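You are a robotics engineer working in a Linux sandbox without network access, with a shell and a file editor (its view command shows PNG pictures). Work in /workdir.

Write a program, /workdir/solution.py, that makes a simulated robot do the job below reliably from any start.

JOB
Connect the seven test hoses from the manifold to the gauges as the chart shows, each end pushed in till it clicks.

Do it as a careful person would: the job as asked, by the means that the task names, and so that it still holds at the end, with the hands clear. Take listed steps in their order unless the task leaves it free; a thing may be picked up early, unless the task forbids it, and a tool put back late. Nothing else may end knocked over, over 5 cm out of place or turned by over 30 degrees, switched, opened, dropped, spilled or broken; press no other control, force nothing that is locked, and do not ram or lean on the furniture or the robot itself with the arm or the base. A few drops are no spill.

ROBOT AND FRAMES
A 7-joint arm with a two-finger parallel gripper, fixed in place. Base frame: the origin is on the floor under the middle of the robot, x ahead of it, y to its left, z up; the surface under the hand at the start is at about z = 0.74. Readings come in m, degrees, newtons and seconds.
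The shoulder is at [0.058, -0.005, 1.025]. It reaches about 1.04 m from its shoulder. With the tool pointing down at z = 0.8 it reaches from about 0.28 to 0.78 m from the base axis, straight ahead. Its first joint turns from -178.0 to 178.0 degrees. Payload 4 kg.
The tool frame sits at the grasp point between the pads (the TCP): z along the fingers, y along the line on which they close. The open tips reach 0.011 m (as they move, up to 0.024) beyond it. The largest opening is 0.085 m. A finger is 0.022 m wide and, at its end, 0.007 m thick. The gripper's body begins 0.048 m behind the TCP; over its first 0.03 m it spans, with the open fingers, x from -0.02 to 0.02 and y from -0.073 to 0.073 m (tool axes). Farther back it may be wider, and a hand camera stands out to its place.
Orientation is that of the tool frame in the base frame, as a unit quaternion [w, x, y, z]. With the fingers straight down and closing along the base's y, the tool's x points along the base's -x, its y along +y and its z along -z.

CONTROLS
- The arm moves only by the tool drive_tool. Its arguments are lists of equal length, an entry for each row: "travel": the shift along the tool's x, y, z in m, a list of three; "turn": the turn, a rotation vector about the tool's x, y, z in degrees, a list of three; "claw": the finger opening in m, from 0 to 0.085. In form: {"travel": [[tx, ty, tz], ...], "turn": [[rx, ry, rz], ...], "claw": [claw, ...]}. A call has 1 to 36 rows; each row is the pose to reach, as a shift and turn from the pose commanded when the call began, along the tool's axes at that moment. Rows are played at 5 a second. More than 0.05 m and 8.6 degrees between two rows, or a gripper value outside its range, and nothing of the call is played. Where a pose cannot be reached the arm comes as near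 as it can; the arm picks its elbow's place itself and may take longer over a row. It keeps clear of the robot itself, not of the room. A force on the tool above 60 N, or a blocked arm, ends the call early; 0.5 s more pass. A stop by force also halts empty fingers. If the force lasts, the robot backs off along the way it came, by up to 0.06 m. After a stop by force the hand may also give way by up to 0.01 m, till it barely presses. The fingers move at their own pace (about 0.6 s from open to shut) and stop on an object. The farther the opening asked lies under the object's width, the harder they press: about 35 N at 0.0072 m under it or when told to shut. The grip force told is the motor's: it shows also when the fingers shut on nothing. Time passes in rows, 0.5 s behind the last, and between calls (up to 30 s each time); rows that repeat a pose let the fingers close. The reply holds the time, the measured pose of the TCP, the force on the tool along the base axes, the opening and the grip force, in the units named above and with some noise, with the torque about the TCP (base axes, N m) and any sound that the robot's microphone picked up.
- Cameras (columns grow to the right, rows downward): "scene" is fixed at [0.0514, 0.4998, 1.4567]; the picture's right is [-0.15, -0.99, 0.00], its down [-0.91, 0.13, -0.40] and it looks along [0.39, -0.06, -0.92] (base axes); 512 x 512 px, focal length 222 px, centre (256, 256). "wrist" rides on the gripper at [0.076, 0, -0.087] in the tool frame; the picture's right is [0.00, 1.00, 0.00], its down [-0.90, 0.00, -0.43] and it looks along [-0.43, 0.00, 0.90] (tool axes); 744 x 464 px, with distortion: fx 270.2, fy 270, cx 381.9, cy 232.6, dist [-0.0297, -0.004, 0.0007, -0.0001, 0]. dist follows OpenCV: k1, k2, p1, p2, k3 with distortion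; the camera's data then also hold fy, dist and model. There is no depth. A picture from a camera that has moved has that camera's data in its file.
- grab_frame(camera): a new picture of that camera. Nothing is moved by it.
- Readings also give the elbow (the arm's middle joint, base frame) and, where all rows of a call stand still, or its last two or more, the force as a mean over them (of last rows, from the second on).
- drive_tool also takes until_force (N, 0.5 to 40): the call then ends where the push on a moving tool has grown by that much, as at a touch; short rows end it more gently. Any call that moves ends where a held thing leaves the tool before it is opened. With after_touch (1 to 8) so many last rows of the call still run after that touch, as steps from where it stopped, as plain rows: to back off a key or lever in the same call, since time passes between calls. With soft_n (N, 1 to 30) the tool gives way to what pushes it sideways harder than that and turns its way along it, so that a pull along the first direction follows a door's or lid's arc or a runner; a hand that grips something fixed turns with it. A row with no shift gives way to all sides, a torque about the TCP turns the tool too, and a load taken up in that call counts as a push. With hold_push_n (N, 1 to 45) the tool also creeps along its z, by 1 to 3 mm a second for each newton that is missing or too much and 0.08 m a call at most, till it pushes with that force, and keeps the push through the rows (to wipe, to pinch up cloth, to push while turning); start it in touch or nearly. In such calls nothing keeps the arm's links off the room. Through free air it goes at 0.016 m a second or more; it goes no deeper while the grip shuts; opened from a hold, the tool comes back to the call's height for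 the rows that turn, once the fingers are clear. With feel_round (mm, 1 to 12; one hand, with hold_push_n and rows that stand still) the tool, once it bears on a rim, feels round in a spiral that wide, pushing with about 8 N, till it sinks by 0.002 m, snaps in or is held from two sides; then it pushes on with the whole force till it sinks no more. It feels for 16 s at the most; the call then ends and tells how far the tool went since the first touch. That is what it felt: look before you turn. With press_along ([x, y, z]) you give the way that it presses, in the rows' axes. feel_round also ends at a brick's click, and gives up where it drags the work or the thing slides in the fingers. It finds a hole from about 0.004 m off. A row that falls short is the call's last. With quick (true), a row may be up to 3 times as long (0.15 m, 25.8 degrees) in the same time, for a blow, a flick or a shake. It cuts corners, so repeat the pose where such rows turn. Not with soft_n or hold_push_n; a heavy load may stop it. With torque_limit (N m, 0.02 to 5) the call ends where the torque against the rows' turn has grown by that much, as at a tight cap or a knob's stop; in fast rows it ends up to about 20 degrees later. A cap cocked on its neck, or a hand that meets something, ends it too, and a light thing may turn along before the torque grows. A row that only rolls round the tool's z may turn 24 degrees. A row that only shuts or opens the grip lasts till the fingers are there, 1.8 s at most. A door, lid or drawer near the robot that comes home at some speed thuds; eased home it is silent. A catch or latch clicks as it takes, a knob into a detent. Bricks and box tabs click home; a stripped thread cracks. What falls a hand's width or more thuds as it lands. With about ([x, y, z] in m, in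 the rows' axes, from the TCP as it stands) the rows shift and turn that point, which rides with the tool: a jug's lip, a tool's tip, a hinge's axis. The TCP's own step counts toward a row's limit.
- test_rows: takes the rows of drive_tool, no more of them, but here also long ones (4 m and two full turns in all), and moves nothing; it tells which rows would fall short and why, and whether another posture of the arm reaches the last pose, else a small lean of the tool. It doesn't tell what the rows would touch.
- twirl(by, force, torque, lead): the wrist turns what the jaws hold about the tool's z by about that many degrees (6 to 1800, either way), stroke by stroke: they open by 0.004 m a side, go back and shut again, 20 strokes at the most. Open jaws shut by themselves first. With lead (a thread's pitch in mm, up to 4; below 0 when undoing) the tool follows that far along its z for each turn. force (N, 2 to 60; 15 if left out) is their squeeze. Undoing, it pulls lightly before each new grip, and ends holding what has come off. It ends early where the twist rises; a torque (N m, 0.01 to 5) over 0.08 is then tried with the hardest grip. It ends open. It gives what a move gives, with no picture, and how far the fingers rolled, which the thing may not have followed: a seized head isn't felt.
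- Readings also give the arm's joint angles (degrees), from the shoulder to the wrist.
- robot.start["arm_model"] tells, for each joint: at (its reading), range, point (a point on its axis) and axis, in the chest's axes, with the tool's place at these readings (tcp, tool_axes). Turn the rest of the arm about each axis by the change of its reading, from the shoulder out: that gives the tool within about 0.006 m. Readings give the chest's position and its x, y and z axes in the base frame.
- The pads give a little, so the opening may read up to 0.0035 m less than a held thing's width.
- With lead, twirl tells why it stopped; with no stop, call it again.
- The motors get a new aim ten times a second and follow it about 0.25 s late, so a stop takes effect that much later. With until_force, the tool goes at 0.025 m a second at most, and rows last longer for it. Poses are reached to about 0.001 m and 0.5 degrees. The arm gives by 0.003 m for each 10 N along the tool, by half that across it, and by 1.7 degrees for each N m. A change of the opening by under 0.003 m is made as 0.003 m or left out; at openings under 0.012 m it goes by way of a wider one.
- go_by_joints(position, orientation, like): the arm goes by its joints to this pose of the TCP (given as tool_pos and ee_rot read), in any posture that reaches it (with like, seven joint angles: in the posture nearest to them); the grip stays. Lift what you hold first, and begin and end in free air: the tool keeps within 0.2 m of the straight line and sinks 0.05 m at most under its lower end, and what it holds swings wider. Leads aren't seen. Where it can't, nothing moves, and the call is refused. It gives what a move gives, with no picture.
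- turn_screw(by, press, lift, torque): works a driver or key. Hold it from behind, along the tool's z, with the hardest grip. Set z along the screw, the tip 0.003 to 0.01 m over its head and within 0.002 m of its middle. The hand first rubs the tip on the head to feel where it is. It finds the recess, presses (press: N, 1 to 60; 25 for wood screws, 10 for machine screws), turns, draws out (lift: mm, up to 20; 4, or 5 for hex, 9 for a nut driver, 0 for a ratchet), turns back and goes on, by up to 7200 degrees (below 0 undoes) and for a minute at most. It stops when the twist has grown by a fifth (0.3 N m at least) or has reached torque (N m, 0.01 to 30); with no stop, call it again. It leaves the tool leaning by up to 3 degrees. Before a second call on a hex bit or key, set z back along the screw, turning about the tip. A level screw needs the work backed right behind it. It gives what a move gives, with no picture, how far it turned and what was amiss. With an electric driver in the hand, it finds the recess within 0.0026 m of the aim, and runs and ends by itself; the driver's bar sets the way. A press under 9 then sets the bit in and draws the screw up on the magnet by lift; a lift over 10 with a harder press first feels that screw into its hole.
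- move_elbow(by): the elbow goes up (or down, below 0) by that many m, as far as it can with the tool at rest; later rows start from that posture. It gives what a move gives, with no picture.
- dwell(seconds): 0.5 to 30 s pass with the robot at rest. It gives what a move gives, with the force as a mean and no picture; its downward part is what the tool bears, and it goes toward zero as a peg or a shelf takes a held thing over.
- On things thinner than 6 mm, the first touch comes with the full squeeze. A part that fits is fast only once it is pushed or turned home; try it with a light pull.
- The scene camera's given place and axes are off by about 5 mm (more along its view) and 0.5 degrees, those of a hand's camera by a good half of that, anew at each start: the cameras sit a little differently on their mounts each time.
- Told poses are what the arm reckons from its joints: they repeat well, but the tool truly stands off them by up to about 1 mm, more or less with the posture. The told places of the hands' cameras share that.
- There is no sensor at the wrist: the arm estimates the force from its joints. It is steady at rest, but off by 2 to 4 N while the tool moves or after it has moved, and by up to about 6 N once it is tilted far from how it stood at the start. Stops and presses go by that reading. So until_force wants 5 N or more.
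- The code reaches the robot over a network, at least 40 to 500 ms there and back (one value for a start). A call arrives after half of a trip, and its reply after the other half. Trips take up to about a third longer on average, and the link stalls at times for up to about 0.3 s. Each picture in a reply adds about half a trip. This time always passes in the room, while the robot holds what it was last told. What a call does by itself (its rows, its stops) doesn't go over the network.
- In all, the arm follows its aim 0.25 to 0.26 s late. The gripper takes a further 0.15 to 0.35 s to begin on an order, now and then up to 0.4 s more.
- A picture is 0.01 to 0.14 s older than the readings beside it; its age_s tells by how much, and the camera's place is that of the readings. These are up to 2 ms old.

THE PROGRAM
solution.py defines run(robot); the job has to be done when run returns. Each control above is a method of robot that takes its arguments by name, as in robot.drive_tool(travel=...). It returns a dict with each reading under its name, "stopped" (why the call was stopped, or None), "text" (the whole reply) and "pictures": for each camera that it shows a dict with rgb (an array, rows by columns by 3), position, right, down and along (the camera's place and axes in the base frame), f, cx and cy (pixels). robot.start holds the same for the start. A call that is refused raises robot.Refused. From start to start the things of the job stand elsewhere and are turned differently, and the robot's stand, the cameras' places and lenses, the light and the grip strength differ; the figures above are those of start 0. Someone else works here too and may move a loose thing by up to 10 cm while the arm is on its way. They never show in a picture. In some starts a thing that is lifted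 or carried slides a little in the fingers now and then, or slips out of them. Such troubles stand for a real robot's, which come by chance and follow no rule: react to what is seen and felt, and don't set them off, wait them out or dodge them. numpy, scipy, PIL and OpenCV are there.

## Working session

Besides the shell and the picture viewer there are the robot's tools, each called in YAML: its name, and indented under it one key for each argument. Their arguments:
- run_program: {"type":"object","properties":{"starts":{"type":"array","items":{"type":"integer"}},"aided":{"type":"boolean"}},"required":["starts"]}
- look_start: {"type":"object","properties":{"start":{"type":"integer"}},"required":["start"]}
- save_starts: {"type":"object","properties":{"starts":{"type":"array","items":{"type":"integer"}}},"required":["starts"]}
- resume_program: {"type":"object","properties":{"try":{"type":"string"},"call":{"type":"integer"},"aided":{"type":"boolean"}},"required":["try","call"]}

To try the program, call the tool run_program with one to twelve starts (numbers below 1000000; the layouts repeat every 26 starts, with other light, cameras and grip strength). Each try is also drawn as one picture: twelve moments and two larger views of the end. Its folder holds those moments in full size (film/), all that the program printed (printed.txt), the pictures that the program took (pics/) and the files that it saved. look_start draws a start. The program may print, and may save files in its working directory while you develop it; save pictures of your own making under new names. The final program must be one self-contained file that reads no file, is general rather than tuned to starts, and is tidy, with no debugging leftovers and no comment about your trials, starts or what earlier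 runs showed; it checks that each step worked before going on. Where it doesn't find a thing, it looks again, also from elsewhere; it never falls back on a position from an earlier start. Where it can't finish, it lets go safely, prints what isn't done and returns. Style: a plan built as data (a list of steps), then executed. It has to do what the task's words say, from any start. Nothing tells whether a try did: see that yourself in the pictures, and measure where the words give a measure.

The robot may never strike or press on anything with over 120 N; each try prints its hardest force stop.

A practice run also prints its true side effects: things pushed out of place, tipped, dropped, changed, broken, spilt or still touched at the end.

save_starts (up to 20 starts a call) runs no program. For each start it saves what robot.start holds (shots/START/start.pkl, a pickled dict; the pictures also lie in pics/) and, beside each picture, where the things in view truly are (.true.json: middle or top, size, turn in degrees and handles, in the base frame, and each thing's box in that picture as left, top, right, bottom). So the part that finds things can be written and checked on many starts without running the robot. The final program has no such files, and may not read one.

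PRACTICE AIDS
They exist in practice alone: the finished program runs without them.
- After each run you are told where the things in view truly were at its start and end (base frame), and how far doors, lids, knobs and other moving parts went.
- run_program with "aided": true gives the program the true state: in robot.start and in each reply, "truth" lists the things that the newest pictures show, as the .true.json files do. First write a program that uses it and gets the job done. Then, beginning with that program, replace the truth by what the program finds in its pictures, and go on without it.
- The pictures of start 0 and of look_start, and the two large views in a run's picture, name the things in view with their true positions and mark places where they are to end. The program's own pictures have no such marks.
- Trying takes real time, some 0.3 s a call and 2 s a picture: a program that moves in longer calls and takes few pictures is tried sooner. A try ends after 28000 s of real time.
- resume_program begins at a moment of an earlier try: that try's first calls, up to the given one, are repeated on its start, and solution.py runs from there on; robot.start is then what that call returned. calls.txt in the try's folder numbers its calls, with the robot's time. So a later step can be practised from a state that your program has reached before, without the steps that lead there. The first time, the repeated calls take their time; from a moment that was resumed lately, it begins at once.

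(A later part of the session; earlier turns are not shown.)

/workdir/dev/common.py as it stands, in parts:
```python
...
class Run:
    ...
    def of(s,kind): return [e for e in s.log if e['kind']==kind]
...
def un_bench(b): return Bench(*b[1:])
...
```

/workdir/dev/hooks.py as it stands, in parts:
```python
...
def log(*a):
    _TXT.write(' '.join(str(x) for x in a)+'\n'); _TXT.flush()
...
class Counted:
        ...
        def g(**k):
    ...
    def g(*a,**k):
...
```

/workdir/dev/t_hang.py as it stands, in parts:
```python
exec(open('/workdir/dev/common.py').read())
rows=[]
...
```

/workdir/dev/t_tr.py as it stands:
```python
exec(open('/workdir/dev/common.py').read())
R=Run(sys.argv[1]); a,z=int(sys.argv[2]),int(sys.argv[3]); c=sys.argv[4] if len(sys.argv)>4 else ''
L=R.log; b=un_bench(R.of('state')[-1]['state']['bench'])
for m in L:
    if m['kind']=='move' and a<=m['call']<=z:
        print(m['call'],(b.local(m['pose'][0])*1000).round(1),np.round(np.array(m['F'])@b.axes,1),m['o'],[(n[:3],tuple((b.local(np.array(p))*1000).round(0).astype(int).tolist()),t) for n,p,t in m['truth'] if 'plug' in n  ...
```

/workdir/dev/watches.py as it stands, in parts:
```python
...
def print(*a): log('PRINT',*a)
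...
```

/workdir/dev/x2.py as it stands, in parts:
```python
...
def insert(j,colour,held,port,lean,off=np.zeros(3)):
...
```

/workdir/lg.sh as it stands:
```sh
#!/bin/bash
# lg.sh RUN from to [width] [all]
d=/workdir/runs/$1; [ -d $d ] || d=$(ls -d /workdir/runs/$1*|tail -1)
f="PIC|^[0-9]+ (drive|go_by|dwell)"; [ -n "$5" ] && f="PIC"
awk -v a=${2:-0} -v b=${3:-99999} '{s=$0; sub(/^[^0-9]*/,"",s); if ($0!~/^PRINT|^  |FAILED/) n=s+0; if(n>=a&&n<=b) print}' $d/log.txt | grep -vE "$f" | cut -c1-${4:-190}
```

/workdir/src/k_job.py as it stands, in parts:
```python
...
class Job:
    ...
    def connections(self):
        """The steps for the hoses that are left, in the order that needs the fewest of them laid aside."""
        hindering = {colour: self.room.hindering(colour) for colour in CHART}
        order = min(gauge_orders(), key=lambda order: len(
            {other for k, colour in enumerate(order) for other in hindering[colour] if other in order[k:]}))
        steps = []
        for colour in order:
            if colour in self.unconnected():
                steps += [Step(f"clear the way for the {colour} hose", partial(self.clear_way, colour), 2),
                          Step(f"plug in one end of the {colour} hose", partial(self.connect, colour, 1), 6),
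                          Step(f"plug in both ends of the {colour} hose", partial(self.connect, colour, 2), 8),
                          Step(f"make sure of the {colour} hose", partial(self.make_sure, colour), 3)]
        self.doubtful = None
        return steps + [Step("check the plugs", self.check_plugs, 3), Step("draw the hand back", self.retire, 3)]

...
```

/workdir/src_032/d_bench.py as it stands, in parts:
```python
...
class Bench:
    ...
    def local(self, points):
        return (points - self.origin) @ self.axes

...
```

```bash
cd /workdir; for s in 1 3 4 6 7 10 13 16 17 19 24 25; do echo "--- $s"; awk '/^[<>!]? ?[0-9]+ /{s=$0; sub(/^[^0-9]*/,"",s); n=s+0} /^PRINT|FAILED|Traceback|heard: pop|thud/{print n, $0}' runs/034_start$s/log.txt | sed 's/PRINT //; s/plug in both ends of the/2:/; s/plug in one end of the/1:/; s/ hose:/:/' | sed -E 's/ q \[.*\] o / o /' | cut -c1-130; done
```

```text
--- 1
243 2: black: the hand was stopped
246 !246 go_by 597.5 0 o 0.03 0.1  ['heard: pop, pop'] 
246 make sure of the black: a plug was pulled out of its port
479 clear the way for the orange: the fingers did not get hold of the white hose
502 clear the way for the orange: there is no place to lay a hose down
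504 ===== FAILED clear the way for the orange hose
871 2: blue: a hose is caught on something
872 !872 drive 2012.8 7 o 0.0147 33.8  ['heard: pop'] 
873 !873 drive 2015.8 2 o 0.0296 0.1  ['heard: thud'] 
1002 1: white: the white plug is no longer where it was
1052 1: white: the white hose was not found
1120 1: white: the fingers did not get hold of the white hose
1182 1: white: the fingers did not get hold of the white hose
1240 1: white: the fingers did not get hold of the white hose
1305 1: white: the fingers did not get hold of the white hose
1307 ===== FAILED 1: white hose
1366 2: white: the white hose was not found
1431 2: white: the white plug is no longer where it was
1502 2: white: the fingers did not get hold of the white hose
1552 2: white: the white hose was not found
1603 2: white: the white hose cannot be taken
1661 2: white: the white hose was not found
1709 2: white: the white hose was not found
1767 2: white: the fingers did not get hold of the white hose
1769 ===== FAILED 2: white hose
--- 3
83 2: white: the fingers did not get hold of the white hose
94 2: white: the hand was stopped
304 1: yellow: the fingers did not get hold of the yellow hose
432 2: yellow: no plug of the yellow hose can be taken
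--- 4
363 2: red: the hand was stopped
636 1: green: the hand was stopped
--- 6
244 1: yellow: the yellow plug is no longer where it was
252 1: yellow: the yellow plug is no longer where it was
578 2: red: the fingers did not get hold of the red hose
589 2: red: the fingers came down on something
602 2: red: there is no room to draw a hose out
--- 7
--- 10
88 !88 drive 235.0 8 o 0.0 28.8 stopped in row 6: the held thing left the tool; the commanded pose is now the measured one ['heard
88 2: white: the hand was stopped
320 !320 drive 824.2 13 o 0.0 29.0 stopped in row 8: the held thing left the tool; the commanded pose is now the measured one ['he
320 1: yellow: the hand was stopped
416 2: yellow: the plug did not stay in port C
435 2: yellow: the yellow plug is no longer where it was
530 !530 drive 1379.3 7 o 0.0149 35.6  ['heard: pop'] 
530 1: orange: a plug was pulled out of its port
610 2: orange: the fingers came down on something
622 2: orange: the fingers came down on something
746 1: red: the hand was stopped
--- 13
--- 16
90 2: white: a hose is caught on something
94 !94 go_by 225.8 0 o 0.0299 0.0  ['heard: pop'] 
373 !373 drive 857.3 16 o 0.0 30.8 stopped in row 10: the held thing left the tool; the commanded pose is now the measured one ['h
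373 1: orange: the hand was stopped
995 2: white: the white hose cannot be taken
1120 2: white: the plug did not stay in port E
1171 2: white: the fingers did not get hold of the white hose
1226 2: white: the fingers came down on something
1347 2: white: the plug did not click in port E
1388 !1388 drive 3094.6 8 o 0.0043 5.3  ['heard: pop'] 
1388 2: white: a plug was pulled out of its port
1464 2: white: the fingers did not get hold of the white hose
1532 2: white: the fingers did not get hold of the white hose
1534 ===== FAILED 2: white hose
--- 17
134 2: white: the plug sticks at the mouth of port INLET
386 !386 drive 871.3 8 o 0.0032 30.2  ['heard: pop'] 
386 2: yellow: a plug was pulled out of its port
621 2: orange: a hose is caught on something
622 !622 drive 1382.6 8 o 0.0152 29.3  ['heard: pop'] 
623 !623 drive 1384.4 2 o 0.0299 0.1  ['heard: thud'] 
648 2: orange: the fingers did not get hold of the orange hose
661 2: orange: the fingers did not get hold of the orange hose
680 2: orange: a hose is caught on something
681 !681 drive 1518.7 8 o 0.0173 29.8  ['heard: pop'] 
682 !682 drive 1520.1 2 o 0.0299 0.1  ['heard: thud'] 
706 2: orange: the fingers did not get hold of the orange hose
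727 2: orange: the fingers did not get hold of the orange hose
739 2: orange: the fingers did not get hold of the orange hose
749 2: orange: the fingers came down on something
751 ===== FAILED 2: orange hose
762 !762 drive 1691.6 16 o 0.0 23.6 stopped in row 13: the held thing left the tool; the commanded pose is now the measured one ['
762 1: red: the hand was stopped
1107 2: blue: the fingers did not get hold of the blue hose
1217 1: black: the fingers did not get hold of the black hose
1378 2: black: the plug sticks at the mouth of port RETURN
1407 !1407 drive 3169.3 7 o 0.0147 29.9  ['heard: pop'] 
1407 2: black: a plug was pulled out of its port
--- 19
559 2: orange: the plug did not click in port PILOT
677 2: orange: the plug did not click in port PILOT
786 2: orange: no plug of the orange hose can be taken
798 2: orange: the fingers did not get hold of the orange hose
--- 24
152 1: black: the fingers came down on something
164 1: black: the fingers came down on something
176 1: black: the fingers did not get hold of the black hose
187 1: black: the fingers came down on something
199 1: black: the fingers came down on something
274 2: black: the fingers came down on something
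557 1: orange: the plug did not find port F
--- 25
411 2: yellow: the plug did not click in port TOOL
520 !520 drive 1166.6 7 o 0.0144 34.6  ['heard: pop'] 
520 1: orange: a plug was pulled out of its port
621 1: orange: the plug is not in port F
652 1: orange: there is no place to lay a hose down
```

```bash
cd /workdir && ./lg.sh 034_start1 195 262 230 all | cut -c1-230; python3 dev/t_tr.py 034_start1 225 247 | cut -c1-250
```

```text
195 drive 484.3 4 q [27, 36, 13, 123, -87, 45, -32] (139.5 -5.1 96.4) F [-1.8, -0.3, 12.44] o 0.0092 34.9   
196 drive 485.8 4 q [26, 36, 13, 123, -88, 45, -32] (139.5 -5.0 95.6) F [-1.35, 0.37, 17.08] o 0.0092 35.1   
!197 drive 487.1 3 q [26, 37, 13, 123, -89, 45, -31] (138.6 -4.6 90.8) F [0.18, 1.87, 11.73] o 0.0092 34.5  ['heard: snap'] 
198 drive 487.9 1 q [27, 37, 13, 123, -88, 44, -32] (138.5 -4.4 90.8) F [2.2, 1.5, -0.3] o 0.0088 34.7   
< 198 push 0.0s True depth 14.0 
199 drive 489.4 2 q [27, 37, 13, 123, -88, 44, -32] (139.5 -5.1 90.9) F [1.29, 0.51, -1.19] o 0.0225 0.0   
200 drive 490.9 4 q [16, 31, 18, 127, -75, 51, -31] (197.4 -74.2 120.9) F [1.9, 0.3, -0.2] o 0.0225 0.1   
201 drive 495.2 9 q [20, 18, 21, 121, -60, 56, -52] (197.6 -73.9 210.7) F [1.8, 0.6, 0.6] o 0.0225 0.1   
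202 drive 496.5 1 q [20, 18, 21, 121, -59, 56, -53] (197.8 -73.7 210.5) F [1.17, 0.86, 0.39] o 0.0304 0.0   
===== 202 t=496 plug in both ends of the black hose
203 go_by 500.9 0 q [70, 33, 0, 84, 7, 76, -23] (-47.9 -68.0 190.5) F [-0.5, 1.2, -1.8] o 0.0304 0.0   
205 go_by 504.1 0 q [67, 7, 2, 123, 13, 39, -28] (22.8 -135.9 192.1) F [-0.3, -1.1, -0.4] o 0.0304 0.0   
< 206 free_ends 1.6s 1.07 sn0.66 (-14.3 -85.5 6.1) az-178 el2 s0.65 || 1.09 sn0.67 (-14.3 -85.2 5.9) az-178 el1 s0.65 || 0.86 sn0.44 (132.7 -115.4 17.0) az-20 el-26 s0.51
< 206 locate 2.2s black 2 pics r1.99 (-14.3 -85.2 5.9) az-178 el1 s0.65 
< 206 plug_grasp 0.1s cost 1.2 (-14.3 -85.2 7.5) az-178 el0 s0.65 tilt 45 roll 0 depth 0.0 claw 28 flip 1
207 go_by 516.2 0 q [26, 43, -4, 113, -52, 53, 150] (-3.3 -84.9 86.9) F [1.3, -0.9, 0.4] o 0.0304 0.0   
209 drive 518.0 2 q [25, 48, -4, 112, -54, 50, 155] (-4.3 -85.0 50.6) F [1.0, -0.1, 0.6] o 0.0275 0.1   
210 drive 520.1 7 q [25, 51, -5, 112, -55, 48, 157] (-4.1 -84.4 25.7) F [2.2, -0.2, 0.7] o 0.0275 0.1   
211 drive 521.6 2 q [25, 51, -5, 112, -55, 48, 157] (-4.3 -84.5 26.7) F [2.65, 0.09, 2.57] o 0.0176 34.7   
< 211 pick 0.4s o 0.0176 curl 0.1 [-5.6 -0.4 20.2] pitch 44.9 yaw -0.0 0.67 T(-18.8 -84.8 7.0) tilt 90 tool[-3.8  0.2 24.2]
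< 211 holds_well 0.1s True
< 211 lean_toward 0.1s RETURN lean 180
> 211 carry (15 -85 160) (75 -85 260) (135 -20 295) (67 85 275) (30 130 200)
212 drive 529.0 8 q [46, 33, 5, 91, -21, 76, 119] (17.0 -80.4 179.6) F [1.4, 0.9, -0.8] o 0.0176 34.7   
213 drive 534.2 8 q [61, 30, 12, 75, 0, 95, 99] (67.0 -77.1 278.0) F [0.6, 0.9, -0.6] o 0.0176 35.1   
214 drive 537.9 4 q [66, 32, 18, 69, 13, 96, 95] (120.9 -33.0 309.5) F [0.1, 1.2, -3.2] o 0.0176 35.0   
215 drive 544.0 7 q [60, 37, 16, 56, -2, 87, 86] (59.9 85.7 293.0) F [0.0, 1.2, -1.0] o 0.0176 34.7   
216 drive 548.7 5 q [73, 56, 22, 41, 10, 93, 71] (16.0 125.2 213.6) F [1.7, 0.4, -2.3] o 0.0176 35.1   
217 drive 553.2 4 q [80, 68, 27, 43, 15, 88, 66] (11.4 130.8 118.5) F [2.7, -1.9, -2.0] o 0.0176 34.8   
218 drive 554.3 2 q [80, 70, 27, 44, 15, 85, 64] (11.1 131.1 89.1) F [2.6, -0.5, -0.8] o 0.0176 34.8   
219 drive 556.4 7 q [77, 66, 27, 54, 17, 77, 66] (71.3 131.0 88.9) F [0.87, 0.57, -2.97] o 0.0176 34.5   
< 220 fit_held 0.3s [-2.8 -0.1 23. ] pitch 45.8 yaw -2.1 0.69 from [-5.6 -0.4 20.2] pitch 44.9 yaw -0.0 0.67  M(89.6 130.0 74.5)
< 220 port_shift 0.0s -0.1 -0.3 n5
221 drive 557.8 1 q [78, 67, 28, 54, 17, 77, 63] (71.5 131.0 88.4) F [2.3, -0.2, -1.9] o 0.0176 34.8   
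222 drive 559.1 3 q [78, 67, 28, 54, 17, 77, 63] (71.4 130.9 88.2) F [2.3, -0.2, -1.9] o 0.0176 34.9   
223 drive 561.7 11 q [78, 67, 27, 54, 17, 76, 63] (71.5 131.2 81.7) F [2.0, -0.7, -1.3] o 0.0176 35.3 stopped in row 9: the force on the tool changed by as much as was asked; the commanded pose now lies on the row's line, as far a
224 drive 563.0 3 q [77, 67, 27, 54, 17, 76, 63] (72.9 131.4 83.2) F [1.5, -0.2, -1.6] o 0.0176 34.7   
225 drive 564.6 7 q [78, 67, 27, 54, 17, 76, 62] (72.7 130.8 81.8) F [0.9, -1.3, -1.4] o 0.0172 34.5 stopped in row 5: the force on the tool changed by as much as was asked; the commanded pose now lies on the row's line, as far al
226 drive 565.9 3 q [78, 67, 27, 54, 17, 76, 62] (70.5 130.7 82.8) F [1.1, 0.0, -2.9] o 0.0172 34.9   
227 drive 568.0 7 q [78, 68, 27, 54, 17, 76, 62] (70.3 131.0 79.2) F [1.6, 0.4, -1.4] o 0.0172 34.9 stopped in row 7: the force on the tool changed by as much as was asked; the commanded pose now lies on the row's line, as far alo
228 drive 570.1 7 q [78, 68, 27, 54, 17, 76, 62] (69.9 131.0 75.9) F [0.8, -0.6, 3.1] o 0.0172 35.3   
< 228 enter 0.3s depth 5.1 [-3.6 -0.4 23.8] pitch 45.8 yaw -2.1 0.69 
229 drive 571.4 3 q [78, 68, 27, 54, 17, 76, 62] (70.0 131.0 76.0) F [1.97, 0.14, -1.05] o 0.0172 34.8   
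230 drive 572.8 4 q [78, 68, 27, 54, 17, 76, 62] (69.9 131.0 75.7) F [0.34, -0.97, 4.03] o 0.0172 35.4   
231 drive 574.3 4 q [78, 68, 27, 54, 18, 76, 61] (70.0 130.9 75.0) F [-0.6, -0.24, 8.07] o 0.0172 35.0   
232 drive 575.2 1 q [78, 68, 27, 54, 18, 76, 62] (70.1 131.1 75.0) F [1.5, -0.2, -1.5] o 0.0172 34.7   
< 232 push 0.0s False depth 6.0 
233 drive 576.5 2 q [78, 68, 27, 54, 18, 76, 62] (69.9 130.8 74.7) F [0.99, -0.03, -2.65] o 0.0221 0.0   
234 drive 577.8 3 q [74, 62, 24, 58, 17, 73, 67] (82.0 129.8 99.0) F [0.2, -1.2, -2.5] o 0.0221 0.0   
235 drive 579.2 2 q [75, 62, 24, 58, 17, 73, 67] (82.0 129.9 98.9) F [0.35, -1.12, -2.29] o 0.0088 35.0   
236 drive 580.5 3 q [75, 62, 24, 58, 17, 73, 67] (82.0 129.9 98.9) F [0.46, -1.08, -2.21] o 0.0088 34.3   
237 drive 582.0 4 q [74, 62, 24, 58, 17, 73, 67] (82.1 130.1 98.9) F [-2.07, -1.72, 3.87] o 0.0088 34.9   
238 drive 583.5 4 q [74, 62, 24, 58, 17, 73, 67] (82.2 130.6 98.1) F [-2.51, -1.46, 8.77] o 0.0088 35.0   
239 drive 585.0 4 q [74, 62, 24, 58, 17, 73, 67] (82.4 130.9 97.2) F [-3.58, -1.89, 13.06] o 0.0092 35.0   
!240 drive 586.5 4 q [74, 62, 24, 58, 17, 72, 67] (84.0 130.6 92.3) F [-1.36, -0.95, 12.56] o 0.0088 34.6  ['heard: snap'] 
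241 drive 587.6 2 q [74, 62, 24, 58, 17, 73, 67] (83.9 130.6 92.3) F [2.6, -1.6, -1.0] o 0.0088 34.5   
< 241 push 0.0s True depth 12.5 
242 drive 589.1 2 q [74, 62, 24, 58, 17, 73, 67] (82.6 130.3 92.3) F [1.36, -0.8, -1.4] o 0.0221 0.1   
!243 drive 591.1 4 q [77, 66, 22, 49, 15, 82, 65] (16.7 121.5 87.7) F [6.0, -6.1, -6.8] o 0.0221 0.0 stopped in row 4: the arm was blocked; the commanded pose is now the measured one  
< 243 leave SETBACK the hand was stopped
PRINT plug in both ends of the black hose: the hand was stopped
244 drive 594.0 2 q [76, 65, 21, 50, 15, 81, 65] (21.7 121.3 86.2) F [0.25, -2.25, -4.71] o 0.03 0.1   
245 drive 595.1 2 q [77, 64, 22, 49, 16, 85, 67] (25.6 115.8 110.6) F [10.7, -14.4, -19.2] o 0.0296 0.1   
< 245 recover 0.0s 
===== 245 t=595 make sure of the black hose
> 245 press_again G 
< 245 lean_toward 0.0s G lean -30
!246 go_by 597.5 0 q [72, 35, 0, 65, 34, 101, 62] (40.5 -3.4 330.7) F [1.1, -0.8, -2.1] o 0.03 0.1  ['heard: pop, pop'] 
< 246 press_again SETBACK a plug was pulled out of its port
PRINT make sure of the black hose: a plug was pulled out of its port
247 drive 598.6 2 q [72, 35, 0, 65, 34, 101, 62] (40.6 -3.2 330.5) F [1.17, -0.88, -1.86] o 0.03 0.1   
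248 drive 599.5 1 q [72, 35, 0, 65, 34, 101, 62] (40.7 -3.3 330.6) F [1.17, -0.88, -1.85] o 0.03 0.0   
< 248 recover 0.0s 
249 go_by 607.4 0 q [73, 21, -26, 107, 47, 62, -76] (-93.7 -92.5 225.0) F [2.3, 0.5, -1.7] o 0.03 0.0   
251 go_by 610.1 0 q [75, 3, -5, 131, 46, 33, -83] (0.6 -123.8 216.2) F [2.2, -0.7, -1.5] o 0.03 0.1   
253 go_by 616.7 0 q [41, 2, 8, 126, -28, 34, 23] (97.5 -100.6 229.7) F [-0.3, 0.4, -1.1] o 0.03 0.0   
255 go_by 620.9 0 q [29, 39, 2, 63, -21, 91, 24] (144.0 33.7 257.2) F [0.1, 1.2, -0.2] o 0.03 0.0   
257 go_by 622.6 0 q [29, 38, 1, 55, -21, 100, 21] (143.8 34.0 317.5) F [1.0, -0.1, -1.1] o 0.03 0.0   
258 go_by 625.6 0 q [77, 48, 1, 44, 15, 99, -21] (-125.2 42.6 254.5) F [1.4, -0.2, -0.5] o 0.03 0.0   
< 259 find_pulled_plugs 0.5s {6: 'black', 12: 'black'}
> 259 press_again G 
< 259 lean_toward 0.1s G lean -40
260 go_by 630.3 0 q [3, 17, 0, 106, -44, 66, -65] (209.9 -62.9 277.0) F [0.3, 1.5, -0.7] o 0.03 0.0   
261 go_by 631.6 0 q [2, 22, 0, 111, -48, 59, -56] (209.8 -62.6 216.2) F [1.8, -0.9, -0.3] o 0.03 0.0   
262 drive 632.9 3 q [0, 33, -2, 116, -56, 48, -42] (209.5 -62.6 126.3) F [0.7, 0.2, 0.1] o 0.0221 0.1   
225 [ 72.7 130.8  81.8] [ 1.6 -0.3 -1.4] 0.0172 [('red', (142, -119, 7), 90), ('red', (159, -83, 7), 90), ('blu', (-182, -66, 7), 90), ('blu', (-193, -27, 7), 90), ('gre', (-256, 132, 7), 90), ('gre', (-275, 166, 7), 90), ('whi', (45, 0, 55), 0), ('w
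226 [ 70.5 130.7  82.8] [ 0.8  0.8 -2.9] 0.0172 [('red', (142, -119, 7), 90), ('red', (159, -83, 7), 90), ('blu', (-182, -66, 7), 90), ('blu', (-193, -27, 7), 90), ('gre', (-256, 132, 7), 90), ('gre', (-275, 166, 7), 90), ('whi', (45, 0, 55), 0), ('w
227 [ 70.3 131.   79.2] [ 0.8  1.4 -1.4] 0.0172 [('red', (142, -119, 7), 90), ('red', (159, -83, 7), 90), ('blu', (-182, -66, 7), 90), ('blu', (-193, -27, 7), 90), ('gre', (-256, 132, 7), 90), ('gre', (-275, 166, 7), 90), ('whi', (45, 0, 55), 0), ('w
228 [ 69.9 131.   75.9] [1.  0.1 3.1] 0.0172 [('red', (142, -119, 7), 90), ('red', (159, -83, 7), 90), ('blu', (-182, -66, 7), 90), ('blu', (-193, -27, 7), 90), ('gre', (-256, 132, 7), 90), ('gre', (-275, 166, 7), 90), ('whi', (45, 0, 55), 0), ('whi'
229 [ 70. 131.  76.] [ 1.3  1.5 -1. ] 0.0172 [('red', (142, -119, 7), 90), ('red', (159, -83, 7), 90), ('blu', (-182, -66, 7), 90), ('blu', (-193, -27, 7), 90), ('gre', (-256, 132, 7), 90), ('gre', (-275, 166, 7), 90), ('whi', (45, 0, 55), 0), ('whi'
230 [ 69.9 131.   75.7] [ 0.9 -0.4  4. ] 0.0172 [('red', (142, -119, 7), 90), ('red', (159, -83, 7), 90), ('blu', (-182, -66, 7), 90), ('blu', (-193, -27, 7), 90), ('gre', (-256, 132, 7), 90), ('gre', (-275, 166, 7), 90), ('whi', (45, 0, 55), 0), ('w
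231 [ 70.  130.9  75. ] [-0.3 -0.6  8.1] 0.0172 [('red', (142, -119, 7), 90), ('red', (159, -83, 7), 90), ('blu', (-182, -66, 7), 90), ('blu', (-193, -27, 7), 90), ('gre', (-256, 132, 7), 90), ('gre', (-275, 166, 7), 90), ('whi', (45, 0, 55), 0), ('w
232 [ 70.1 131.1  75. ] [ 1.2  0.9 -1.5] 0.0172 [('red', (142, -119, 7), 90), ('red', (159, -83, 7), 90), ('blu', (-182, -66, 7), 90), ('blu', (-193, -27, 7), 90), ('gre', (-256, 132, 7), 90), ('gre', (-275, 166, 7), 90), ('whi', (45, 0, 55), 0), ('w
233 [ 69.9 130.8  74.7] [ 0.7  0.7 -2.6] 0.0221 [('red', (142, -119, 7), 90), ('red', (159, -83, 7), 90), ('blu', (-182, -66, 7), 90), ('blu', (-193, -27, 7), 90), ('gre', (-256, 132, 7), 90), ('gre', (-275, 166, 7), 90), ('whi', (45, 0, 55), 0), ('w
234 [ 82.  129.8  99. ] [ 1.  -0.7 -2.5] 0.0221 [('red', (142, -119, 7), 90), ('red', (159, -83, 7), 90), ('blu', (-182, -66, 7), 90), ('blu', (-193, -27, 7), 90), ('gre', (-256, 132, 7), 90), ('gre', (-275, 166, 7), 90), ('whi', (45, 0, 55), 0), ('w
235 [ 82.  129.9  98.9] [ 1.  -0.5 -2.3] 0.0088 [('red', (142, -119, 7), 90), ('red', (159, -83, 7), 90), ('blu', (-182, -66, 7), 90), ('blu', (-193, -27, 7), 90), ('gre', (-256, 132, 7), 90), ('gre', (-275, 166, 7), 90), ('whi', (45, 0, 55), 0), ('w
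236 [ 82.  129.9  98.9] [ 1.1 -0.4 -2.2] 0.0088 [('red', (142, -119, 7), 90), ('red', (159, -83, 7), 90), ('blu', (-182, -66, 7), 90), ('blu', (-193, -27, 7), 90), ('gre', (-256, 132, 7), 90), ('gre', (-275, 166, 7), 90), ('whi', (45, 0, 55), 0), ('w
237 [ 82.1 130.1  98.9] [-0.2 -2.7  3.9] 0.0088 [('red', (142, -119, 7), 90), ('red', (159, -83, 7), 90), ('blu', (-182, -66, 7), 90), ('blu', (-193, -27, 7), 90), ('gre', (-256, 132, 7), 90), ('gre', (-275, 166, 7), 90), ('whi', (45, 0, 55), 0), ('w
238 [ 82.2 130.6  98.1] [-0.7 -2.8  8.8] 0.0088 [('red', (142, -119, 7), 90), ('red', (159, -83, 7), 90), ('blu', (-182, -66, 7), 90), ('blu', (-193, -27, 7), 90), ('gre', (-256, 132, 7), 90), ('gre', (-275, 166, 7), 90), ('whi', (45, 0, 55), 0), ('w
239 [ 82.4 130.9  97.2] [-1.2 -3.9 13.1] 0.0092 [('red', (142, -119, 7), 90), ('red', (159, -83, 7), 90), ('blu', (-182, -66, 7), 90), ('blu', (-193, -27, 7), 90), ('gre', (-256, 132, 7), 90), ('gre', (-275, 166, 7), 90), ('whi', (45, 0, 55), 0), ('w
240 [ 84.  130.6  92.3] [-0.3 -1.6 12.6] 0.0088 [('red', (142, -119, 7), 90), ('red', (159, -83, 7), 90), ('blu', (-182, -66, 7), 90), ('blu', (-193, -27, 7), 90), ('gre', (-256, 132, 7), 90), ('gre', (-275, 166, 7), 90), ('whi', (45, 0, 55), 0), ('w
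241 [ 83.9 130.6  92.3] [ 3.   0.7 -1. ] 0.0088 [('red', (142, -119, 7), 90), ('red', (159, -83, 7), 90), ('blu', (-182, -66, 7), 90), ('blu', (-193, -27, 7), 90), ('gre', (-256, 132, 7), 90), ('gre', (-275, 166, 7), 90), ('whi', (45, 0, 55), 0), ('w
242 [ 82.6 130.3  92.3] [ 1.5  0.4 -1.4] 0.0221 [('red', (142, -119, 7), 90), ('red', (159, -83, 7), 90), ('blu', (-182, -66, 7), 90), ('blu', (-193, -27, 7), 90), ('gre', (-256, 132, 7), 90), ('gre', (-275, 166, 7), 90), ('whi', (45, 0, 55), 0), ('w
243 [ 16.7 121.5  87.7] [ 8.6 -0.1 -6.8] 0.0221 [('red', (142, -119, 7), 90), ('red', (159, -83, 7), 90), ('blu', (-182, -66, 7), 90), ('blu', (-193, -27, 7), 90), ('gre', (-256, 132, 7), 90), ('gre', (-275, 166, 7), 90), ('whi', (44, 2, 56), 6), ('w
244 [ 21.7 121.3  86.2] [ 1.8 -1.4 -4.7] 0.03 [('red', (142, -119, 7), 90), ('red', (159, -83, 7), 90), ('blu', (-182, -66, 7), 90), ('blu', (-193, -27, 7), 90), ('gre', (-256, 132, 7), 90), ('gre', (-275, 166, 7), 90), ('whi', (43, 1, 56), 4), ('whi
245 [ 25.6 115.8 110.6] [ 17.7  -2.6 -19.2] 0.0296 [('red', (142, -119, 7), 90), ('red', (159, -83, 7), 90), ('blu', (-182, -66, 7), 90), ('blu', (-193, -27, 7), 90), ('gre', (-256, 132, 7), 90), ('gre', (-275, 166, 7), 90), ('whi', (43, 3, 56), 9), 
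246 [ 40.5  -3.4 330.7] [ 1.3  0.2 -2.1] 0.03 [('red', (142, -119, 7), 90), ('red', (159, -83, 7), 90), ('blu', (-182, -66, 7), 90), ('blu', (-193, -27, 7), 90), ('gre', (-256, 132, 7), 90), ('gre', (-275, 166, 7), 90), ('whi', (57, 38, 42), 76), ('w
247 [ 40.6  -3.2 330.5] [ 1.4  0.2 -1.9] 0.03 [('red', (142, -119, 7), 90), ('red', (159, -83, 7), 90), ('blu', (-182, -66, 7), 90), ('blu', (-193, -27, 7), 90), ('gre', (-256, 132, 7), 90), ('gre', (-275, 166, 7), 90), ('whi', (57, 38, 42), 76), ('w
```

```bash
cd /workdir && cat > dev/t_tr.py <<'E'
exec(open('/workdir/dev/common.py').read())
import re
for arg in sys.argv[1:]:
    n,a,z=arg.split(':'); a,z=int(a),int(z); R=Run(n if '_' in n else os.environ.get('RUN','034')+'_start'+n)
    L=R.log; b=un_bench(R.of('state')[-1]['state']['bench']); last={}; notes={}
    for l in open(R.dir+'/log.txt'):
        m=re.match(r'([<>]|=====) (\d+) (.*)',l)
        if m and not re.match('free_ends|port_shift|holds_well|fit_held',m[3]): notes.setdefault(int(m[2]),[]).append(re.sub(r' \d+\.\ds','',m[3])[:110])
        m=re.match(r'!(\d+) .*?o [\d.]+ [\d.]+ (.*)',l)
        if m: notes.setdefault(int(m[1]),[]).insert(0,'!!'+re.sub('; the commanded.*one','',m[2]).strip()[:90])
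        m=re.match(r'(\d+) .*as was asked',l)
        if m: notes.setdefault(int(m[1]),[]).insert(0,'*')
    M={m['call']:m for m in L if m['kind']=='move'}; print('---',arg)
    for c in range(0,z+1):
        out=''
        if c in M:
            m=M[c]; ch=[]
            for nm,p,t in m['truth']:
                q=b.local(np.array(p))*1000; key=nm[:3]+('~' if 'test' in nm else ''); old=last.setdefault(key,[])
                if not any(np.linalg.norm(q-o)<(12 if 'test' in nm else 2.2) for o in old) and ('test' in nm or np.linalg.norm(p-m['pose'][0])>0.035 or m['o']>0.02): ch.append('%s(%.0f %.0f %.0f)'%(key,*q)+('' if t is None else 't%d'%t))
            for key in {nm[:3]+('~' if 'test' in nm else '') for nm,p,t in m['truth']}:
                new=[b.local(np.array(p))*1000 for nm,p,t in m['truth'] if nm[:3]+('~' if 'test' in nm else '')==key]
                last[key]=[next((o for o in last[key] if np.linalg.norm(q-o)<(12 if '~' in key else 2.2)),q) for q in new]+(last[key][:1] if len(new)==1 and '~' not in key else [])
            out='%d %s (%.0f %.0f %.0f) F(%.0f %.0f %.0f) o%.1f %s'%(c,m['n'][0],*b.local(m['pose'][0])*1000,*np.array(m['F'])@b.axes,m['o']*1000,' '.join(ch))
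        if c>=a and (out or c in notes): print(out or c,*['| '+x for x in notes.get(c,[])])
E
export OMP_NUM_THREADS=1 OPENBLAS_NUM_THREADS=1; python3 dev/t_tr.py 1:212:220 10:516:532 25:508:522 16:80:95 17:372:388 17:606:624
```

```text
--- 1:212:220
212 d (17 -80 180) F(0 2 -1) o17.6 bla~(114 -64 125)
213 d (67 -77 278) F(-0 1 -1) o17.6 bla~(144 -42 191)
214 d (121 -33 310) F(-1 1 -3) o17.6 bla~(166 -8 213)
215 d (60 86 293) F(-1 1 -1) o17.6 bla~(123 30 211)
216 d (16 125 214) F(1 1 -2) o17.6 bla~(87 46 185)
217 d (11 131 119) F(3 1 -2) o17.6 whi~(64 88 133) bla~(72 50 149)
218 d (11 131 89) F(2 1 -1) o17.6 
219 d (71 131 89) F(0 1 -3) o17.6 bla~(95 57 139)
--- 10:516:532
516 d (-224 -5 26) F(-4 -0 2) o27.1 
517 d (-224 -5 26) F(-4 -0 2) o17.3  | pick o 0.0173 curl 1.0 [-5.8 -0.3 20.7] pitch 44.8 yaw 0.2 0.85  | first_port F lean -0 land (-105 -91 42) | carry (-214 -2 168) (-228 -47 -30)h (-228 -47 35)h (-250 -47 35)h (-240 -80 35)h (-105 -91 25)h (-105 -91 -20)
518 d (-210 -12 188) F(-2 -2 -1) o17.3 ora~(-297 -49 99)
519 d (-153 -16 314) F(-3 -1 0) o17.3 ora~(-241 -45 193)
520 d (-161 -5 359) F(-1 -1 -0) o17.3 ora~(-227 -31 234)
521 d (-178 -31 342) F(-0 -1 -1) o17.3 ora~(-254 -30 236)
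522 d (-166 -87 337) F(-2 -1 -2) o17.3 ora~(-229 -73 236)
523 d (-43 -52 331) F(-2 -0 -2) o17.3 ora~(-108 -57 224)
524 d (-36 -72 280) F(-1 -1 -1) o17.3 ora~(-110 -57 198)
525 d (66 -36 212) F(-1 -1 -2) o16.3 ora~(-17 12 151)
526 d (168 1 121) F(-1 -2 -2) o14.9 ora~(27 24 112)
527 d (168 0 90) F(-2 -2 -0) o14.9 
528 d (142 5 93) F(46 -2 12) o14.9 ora~(8 34 100)
530 d (77 -5 83) F(1 0 -1) o14.9 yel~(30 44 95) ora~(-24 37 79) ora(-70 -69 18)t51 | !!['heard: pop'] | enter SETBACK a plug was pulled out of its port
531 d (77 -5 118) F(0 -3 -1) o14.9 yel~(47 52 102) ora~(-29 26 90) ora(-71 -86 15)t59 | resting_place (240.0 120.0 7.5) az150 el0 s1.00 | carry (57 -6 168) (-105 -80 -30)h (-105 -80 35)h (68 -80 35)h (240 -80 35)h (444 2 25)h (444 2 -20)h (321 73 1
532 d (76 -15 180) F(-4 -2 -1) o14.9 ora~(-26 15 118)
--- 25:508:522
508 d (-252 21 51) F(1 -2 3) o27.6 
509 d (-252 21 26) F(-0 -3 3) o27.6 
510 d (-253 21 26) F(-0 -3 3) o17.2  | pick o 0.0172 curl -1.0 [-5.7  0.7 20. ] pitch 44.9 yaw 0.1 0.80  | first_port F lean 0 land (-96 -108 42) | carry (-242 20 168) (-266 58 -30)h (-266 58 35)h (-240 -80 35)h (-96 -108 25)h (-96 -108 -20)h (52 -43 200)
511 d (-243 16 187) F(1 -2 3) o17.2 ora~(-333 36 95)
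512 d (-186 39 301) F(1 -2 -0) o17.2 ora~(-272 57 189)
513 d (-195 36 347) F(-0 -3 0) o17.2 ora~(-276 50 239)
514 d (-175 -115 341) F(1 -3 1) o17.2 ora~(-249 -87 238)
515 d (-39 -151 332) F(1 -2 2) o17.2 ora~(-108 -113 228)
516 d (-29 -128 284) F(1 -2 3) o17.2 ora~(-115 -108 199)
517 d (68 -39 213) F(0 -2 0) o17.2 ora~(-32 -3 170)
518 d (168 1 120) F(2 -0 1) o17.2 ora~(41 12 131)
519 d (168 1 90) F(1 -0 2) o17.2 
520 d (108 1 90) F(4 -1 3) o14.4 yel~(39 51 94) ora~(13 15 122) | !!['heard: pop'] | enter SETBACK a plug was pulled out of its port
521 d (109 1 125) F(1 -0 0) o14.4  | resting_place (240.0 120.0 7.5) az150 el0 s1.00 | carry (90 0 168) (-96 -80 -30)h (-96 -80 35)h (72 -80 35)h (240 -80 35)h (444 3 25)h (444 3 -20)h (322 73 157)
522 d (104 -14 182) F(-2 1 1) o14.4 ora~(11 4 148)
--- 16:80:95
80 | locate white 2 pics r1.92 (218.6 6.6 8.2) az-29 el1 s0.70 T(218.8 5.9 7.0) tilt 90 T(44.8 0.3 55.0) tilt 0 | plug_grasp cost 4.0 (218.6 6.6 7.5) az-29 el0 s0.70 tilt 35 roll 0 depth -1.2 claw 23 flip 1 | hose_grasp cost 1.3 (45.4 84.2 43.0) az91 el-63 s0.00 tilt 55 roll 0 depth 14.0 claw 45 flip 1 along 0.138
81 g (45 80 116) F(-0 -2 -1) o29.6 ora(-212 126 7)t90
83 d (45 81 82) F(0 -0 -3) o44.7 
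84 d (46 81 54) F(-1 -1 1) o44.7 
85 d (46 81 54) F(-1 -1 1) o4.3 whi(219 5 7)t90 | pick o 0.0043 curl 1.0 [ 4.6 -0.4 10.7] pitch 34.9 yaw -0.1 0.00  | combing_line (39.7 -59.8 25.9)(284.6 -87.3 25.9) | carry (46 84 200) (44 -60 200)
86 d (42 51 162) F(2 -4 -8) o4.9 whi~(82 36 101) whi(209 12 13)t66
87 d (42 -29 168) F(2 1 -8) o4.3 whi~(75 -6 104) whi(195 21 13)t67 whi(43 -3 56)t7 | *
88 d (40 -13 169) F(-2 -1 -2) o4.3 
89 d (44 -50 93) F(-2 2 2) o4.3 whi~(76 -14 60) whi(204 19 10)t79 | *
90 d (43 -47 105) F(-2 -0 -2) o4.3  | carry SETBACK a hose is caught on something | comb SETBACK a hose is caught on something
91 d (43 -46 104) F(-1 -1 -1) o31.9 
92 d (44 -46 127) F(-0 0 -2) o30.4 whi~(76 -12 82) whi(202 18 11)t74 | recover 
93 g (-27 -66 153) F(14 20 -21) o30.7 whi~(10 -19 99) whi(96 49 13)t66 whi(42 -5 57)t16
94 g (-32 -80 166) F(-1 0 -1) o29.9 whi~(-32 -43 43) whi(94 54 16)t56 whi(-39 -153 10)t82 | !!['heard: pop']
95 g (-38 -87 170) F(-0 -0 -2) o29.9 
--- 17:372:388
372 g (38 -130 205) F(1 0 -0) o29.7 
373 | locate yellow 6 pics r1.25  T(-44.2 -1.1 55.0) tilt 0 T(13.7 -195.4 -100.0) tilt 8 | plug_grasp none | hose_grasp cost 0.1 (-6.9 -118.2 71.1) az-85 el-3 s0.00 tilt 0 roll 0 depth 14.0 claw 45 flip 1 along 0.174
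374 g (-7 -125 138) F(2 1 -0) o29.7 
376 d (-6 -126 102) F(-1 2 -0) o44.9 
377 d (-5 -126 75) F(0 1 1) o44.9 
378 d (-6 -125 76) F(0 1 0) o3.2 yel(15 -193 -101)t7 | pick o 0.0032 curl -0.1 [-7.7  0.9  4.3] pitch 89.9 yaw -0.1 0.00  | combing_line (6.1 -61.6 25.9)(194.1 -88.5 25.9) | carry (-7 -118 200) (-2 -61 200)
379 d (-6 -114 98) F(0 2 -1) o3.2 yel~(-12 -99 60) yel(-8 -194 -70)t10
380 d (-6 -104 121) F(0 0 -2) o3.2 yel~(-17 -90 80) yel(-26 -191 -30)t27
381 d (-8 -102 135) F(-2 9 -5) o3.2 yel(-43 -3 56)t8 yel(-24 -188 -16)t36
382 d (-3 -102 129) F(-2 9 -4) o3.2 yel~(-5 -101 84) yel(-42 -5 57)t12 yel(-19 -189 -26)t31 | *
383 d (-11 -103 139) F(-2 12 -8) o3.2 yel(-12 -188 -21)t32
384 d (-3 -101 133) F(-4 10 -6) o3.2 yel(-10 -188 -26)t29 | *
385 d (-12 -104 142) F(-4 14 -10) o3.2 yel(-6 -188 -21)t31
386 d (9 -66 77) F(2 1 -2) o3.2 yel~(29 -94 46) yel(16 2 49)t90 yel(36 -204 -40)t34 | !!['heard: pop'] | glide SETBACK a plug was pulled out of its port | carry SETBACK a plug was pulled out of its port | comb SETBACK a plug was pulled out of its port
387 d (9 -66 77) F(1 1 -2) o30.4 yel(17 7 50)t90 yel(35 -201 -54)t24
388 d (8 -66 130) F(-0 1 -3) o30.4 yel~(23 -97 85) yel(21 -4 55)t66 yel(27 -189 -21)t32 | recover 
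--- 17:606:624
606 g (266 -7 155) F(-2 0 -2) o29.7 
608 g (202 88 189) F(-0 2 -2) o29.7 
609 | locate orange 2 pics r1.48 (195.6 25.3 7.0) az62 el-2 s0.74  | plug_grasp cost 2.2 (195.6 25.3 7.5) az62 el0 s0.74 tilt 10 roll 0 depth 0.0 claw 28 flip 1
610 g (197 27 89) F(0 2 -1) o29.7 
612 d (197 27 54) F(-0 1 -0) o26.9 
613 d (197 27 30) F(0 2 2) o26.9 
614 d (196 28 32) F(0 1 3) o16.1  | pick o 0.0161 curl -0.8 [-5.9 -0.6 21.8] pitch 80.3 yaw -0.1 0.75 
615 d (197 28 65) F(1 0 -3) o16.1  | resting_place (308.7 -98.8 7.5) az-24 el0 s1.00 | carry (195 26 200) (158 17 275) (90 -20 295) (177 -99 260) (265 -99 160)
616 d (192 25 201) F(-2 1 -7) o15.6 ora~(122 -47 129) | *
617 d (194 26 188) F(-0 2 -2) o15.6 
618 d (180 22 206) F(-2 0 -8) o15.6  | *
619 d (189 24 196) F(-1 1 -1) o15.6 
620 d (173 17 208) F(-1 0 -7) o15.6  | *
621 d (183 22 200) F(-0 0 -1) o15.6  | carry SETBACK a hose is caught on something | lay_down SETBACK a hose is caught on something
622 d (181 23 234) F(-2 3 -6) o15.2 ora~(116 -41 151) | !!['heard: pop'] | lay_down SETBACK a plug was pulled out of its port
623 d (181 23 234) F(-0 2 -3) o29.9 ora~(152 -47 63) | !!['heard: thud']
624 d (181 23 234) F(1 1 -1) o29.9  | recover 
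```

```bash
cd /workdir && export OMP_NUM_THREADS=1 OPENBLAS_NUM_THREADS=1; cat > dev/t_sum.py <<'E'
# one line per step: picks, lay-downs, combs, leans
import sys,glob,re
for pre in sys.argv[1:]:
  for d in sorted(glob.glob(f'/workdir/runs/{pre}'+('*' if 'start' not in pre else '')),key=lambda d:int(d.split('start')[1])):
    out=''; g=None; hg=None
    for l in open(d+'/log.txt'):
        if m:=re.match(r'===== (\d+) t=(\d+) plug in (one|both) .* the (\w+) hose',l): out+=('\n  %s@%s '%(m[4][:3],m[1]) if m[3]=='one' else ' // ')
        elif m:=re.match(r'===== (\d+) t=(\d+) (clear|make|check)',l): out+={'clear':' ; ','make':' ','check':'\n  check@%s t%s '%(m[1],m[2])}[m[3]]
        elif m:=re.match(r'< \d+ plug_grasp \S+ (?:cost (\S+) \((\S+) (\S+) (\S+)\) az(\S+) .*tilt (\S+)|none)',l): g=m
        elif m:=re.match(r'< \d+ pick \S+ o (\S+)',l): out+=' H' if float(m[1])<0.008 else ' P(%.0f,%.0f az%s c%s t%s)'%(float(g[2]),float(g[3]),g[5],g[1],g[6])
        elif m:=re.match(r'< \d+ first_port \S+ (\w+) lean (\S+) land \((\S+) (\S+)',l): out+=' %s^%s>(%s,%s)'%(m[1][:4],m[2],m[3],m[4])
        elif m:=re.match(r'< \d+ lean_toward \S+ (\w+) lean (\S+)',l): out+=' %s^%s'%(m[1][:4],m[2])
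        elif m:=re.match(r'< \d+ resting_place \S+ \((\S+) (\S+)',l): out+=' lay(%.0f,%.0f)'%(float(m[1]),float(m[2]))
        elif re.match(r'< \d+ combing_line',l): out+=' comb'
        elif l.startswith('PRINT'): out+=' !'
        elif 'heard: pop' in l: out+=' POP'
    print(d.split('_')[1],out)
E
python3 dev/t_sum.py 034_start{3,4,6,7,13,24}
```

```text
start3  ; 
  whi@33  P(188,-79 az-173 c0.1 t56) E^-140>(253,-56) //  ! ! H comb P(197,-54 az-75 c1.2 t35) INLE^-30  E^170 ; 
  bla@168  P(226,67 az-163 c0.2 t45) G^-50>(-67,-73) //  P(-32,-106 az-116 c0.3 t45) RETU^180  G^-10 ; 
  yel@274  H lay(270,90) ! P(204,223 az110 c0.1 t56) C^-120>(-253,56) //  H comb H comb P(21,39 az102 c2.4 t0) lay(-285,13) H comb ! H comb P(-181,45 az94 c2.4 t0) lay(-277,62) P(-249,45 az140 c1.5 t35) TOOL^-150  C^170 ; 
  ora@534  P(-194,112 az-2 c0.8 t35) lay(-420,-30) P(-421,-30 az-174 c0.0 t56) F^-60>(-112,-73) //  P(-92,-87 az-137 c0.2 t45) PILO^180  F^-50 ; 
  red@666  P(222,-21 az175 c0.0 t56) A^-100>(-330,91) //  P(-307,91 az172 c0.2 t45) RELI^180  A^170 ; 
  gre@771  P(-209,193 az7 c1.8 t35) lay(-240,210) P(-244,207 az59 c0.0 t56) D^-130>(195,-91) //  P(168,-87 az-51 c0.8 t45) LOW^180  D^-130 ; 
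  blu@894  P(-183,-51 az-7 c0.9 t45) B^-110>(-266,123) //  P(-186,84 az173 c2.1 t20) lay(-314,-86) P(-233,-24 az-137 c0.9 t45) HIGH^-170  B^-110
  check@1019 t2461 
start4  ; 
  yel@33  P(241,173 az-157 c2.2 t10) lay(270,180) P(274,181 az-160 c2.4 t0) lay(240,150) P(242,152 az-175 c1.5 t45) C^-130>(157,-73) //  P(106,-91 az-71 c0.4 t56) TOOL^-30  C^180 ; 
  ora@181  P(-124,-96 az12 c0.9 t45) F^-50>(242,152) //  P(227,126 az34 c0.0 t56) PILO^180  F^-50 ;  P(230,35 az-178 c1.3 t45) lay(240,150)
  red@302  P(209,76 az132 c0.0 t56) A^180>(67,-73) //  P(50,-83 az-47 c0.5 t45) RELI^-170 ! P(33,-78 az-54 c0.7 t45) RELI^-170  A^-90 ; 
  bla@422  P(442,92 az15 c0.0 t56) G^-50>(287,152) //  P(210,107 az13 c0.8 t35) RETU^-0  G^-50 ; 
  whi@517  P(246,-94 az-151 c0.2 t56) E^-130>(253,-56) //  P(204,-1 az-39 c1.6 t35) INLE^-30  E^-120 ; 
  gre@624  P(-214,145 az0 c2.4 t0) lay(240,120) ! P(-213,143 az4 c2.4 t0) lay(420,-30) P(419,-27 az-29 c0.0 t56) D^-120>(202,-73) //  P(146,-84 az-53 c0.8 t35) lay(214,-109) P(199,-106 az-34 c1.2 t35) LOW^-160  D^-110 ; 
  blu@789  P(-265,-78 az-11 c1.6 t35) B^-100>(-276,107) //  P(-191,76 az-157 c0.1 t56) HIGH^-160  B^-100
  check@892 t2297 
start6  ; 
  whi@33  P(284,-93 az-168 c0.2 t45) E^-40>(-157,-74) //  P(-85,-116 az-166 c1.0 t56) INLE^-30  E^-140 ; 
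  bla@137  P(211,3 az-169 c0.2 t45) G^-50>(-67,-74) //  P(-27,-88 az-118 c0.2 t45) RETU^-160  G^-20 ; 
  yel@238  ! ! H lay(390,-30) P(369,-92 az-117 c3.0 t10) lay(360,-60) P(358,-62 az7 c0.0 t56) C^-120>(150,-91) //  P(128,-63 az-46 c0.4 t45) TOOL^-160  C^-120 ; 
  ora@400  P(-245,31 az-26 c2.4 t0) lay(420,-60) P(419,-56 az-44 c0.2 t45) F^-120>(302,37) //  P(311,-41 az17 c0.1 t56) PILO^-160  F^-50 ; 
  red@528  P(153,-129 az172 c0.1 t56) A^-140>(51,-107) //  ! ! H comb ! P(-76,-41 az-15 c2.5 t56) RELI^-150  A^-110 ; 
  gre@720  P(-269,143 az88 c0.0 t56) D^-120>(195,-91) //  P(218,-93 az-7 c0.2 t45) LOW^-150  D^-120 ; 
  blu@828  P(-188,-96 az3 c0.7 t45) B^-80>(-298,-56) //  P(-118,-59 az-155 c0.5 t45) HIGH^-140  B^-110
  check@931 t2128 
start7  ; 
  whi@33  P(264,-134 az-169 c0.0 t56) E^-40>(-157,-73) //  P(-103,-87 az-176 c1.2 t45) INLE^-30  E^170 ; 
  bla@129  P(181,82 az161 c0.0 t56) G^-60>(300,138) //  P(214,69 az18 c0.9 t35) RETU^-150  G^-10 ; 
  yel@225  P(256,182 az-151 c2.4 t0) lay(240,180) P(240,181 az136 c0.0 t56) C^-120>(-231,108) //  P(-202,97 az-173 c0.0 t56) TOOL^170  C^170 ; 
  ora@357  P(-286,27 az-10 c2.1 t20) lay(-420,150) P(-192,86 az39 c0.2 t56) F^-80>(266,123) //  P(217,89 az19 c0.8 t35) PILO^-150  F^-60 ; 
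  red@479  P(255,-25 az167 c0.0 t56) A^-110>(-330,91) //  P(-302,94 az172 c0.2 t45) RELI^180  A^180 ; 
  gre@579  P(-281,138 az-24 c2.4 t0) lay(240,150) P(239,150 az136 c0.0 t56) D^-120>(202,-74) //  P(189,-62 az-65 c0.6 t45) LOW^-170  D^-120 ; 
  blu@700  P(-268,-111 az-30 c1.5 t35) B^-110>(-266,123) //  P(-171,64 az161 c2.4 t0) lay(-314,-86) P(-237,-34 az-113 c0.0 t56) HIGH^-170  B^-110
  check@819 t1852 
start13  ; 
  bla@33  P(164,47 az-156 c1.0 t45) G^-50>(-67,-74) //  P(-27,-90 az176 c1.1 t45) RETU^-180  G^-160 ; 
  whi@140  P(130,-60 az162 c0.3 t45) E^-140>(253,-55) //  H comb P(285,-81 az-25 c0.2 t45) INLE^-30  E^-140 ; 
  yel@255  P(277,165 az165 c0.2 t45) C^-120>(-240,91) //  P(-189,98 az167 c2.2 t10) lay(-259,109) P(-228,88 az163 c0.0 t56) TOOL^170  C^170 ; 
  ora@377  P(-216,10 az-7 c0.6 t45) F^-60>(266,124) //  P(228,108 az6 c0.2 t45) PILO^-180  F^-50 ; 
  red@476  P(281,-21 az-171 c0.2 t45) A^-110>(-311,123) //  P(-323,92 az173 c0.2 t45) RELI^-180  A^170 ; 
  gre@587  P(-232,146 az-29 c2.2 t10) lay(-240,210) P(-241,209 az46 c0.1 t56) D^-120>(202,-73) //  P(185,-61 az-65 c0.9 t35) lay(214,-109) P(214,-108 az-48 c0.4 t45) LOW^-180  D^-130 ; 
  blu@722  P(-174,-89 az-13 c1.0 t45) B^-110>(-266,123) //  P(-171,55 az160 c2.1 t20) lay(-314,-86) P(-166,-67 az-73 c1.5 t35) HIGH^-160  B^-110
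  check@843 t1976 
start24  ; 
  whi@33  P(262,-90 az152 c0.0 t56) E^-140>(247,-73) //  P(226,-55 az-49 c0.6 t45) INLE^-30  E^-140 ; 
  bla@143  ! ! ! ! ! H lay(270,-60) P(420,-26 az22 c0.3 t45) G^-130>(337,-73) //  ! P(258,-55 az34 c1.5 t45) RETU^-170  G^-10 ; 
  yel@339  P(246,160 az151 c1.0 t45) C^-70>(-260,-0) //  P(-234,-32 az-142 c0.2 t45) TOOL^-160  C^-160 ; 
  ora@452  P(-238,32 az-9 c2.4 t0) lay(360,-60) P(187,-25 az101 c4.4 t45) F^-100>(292,-73) ! lay(240,210) P(376,-28 az-37 c0.2 t45) F^-100>(298,-56) //  P(119,-56 az-43 c0.9 t45) PILO^-160  F^-50 ; 
  red@687  P(190,17 az-86 c1.2 t35) A^-140>(60,-91) //  P(80,-94 az-5 c0.0 t56) RELI^-150  A^-150 ; 
  gre@791  P(-220,115 az-16 c3.0 t-10) lay(420,-60) P(422,-56 az-36 c0.0 t56) D^-120>(195,-91) //  P(150,-67 az-40 c0.8 t35) LOW^-150  D^-120 ; 
  blu@918  P(-148,-95 az-22 c0.8 t35) lay(240,210) P(238,213 az128 c0.0 t56) B^-120>(105,-91) //  P(50,-56 az-50 c0.8 t35) HIGH^-140  B^-110
  check@1047 t2315 
```

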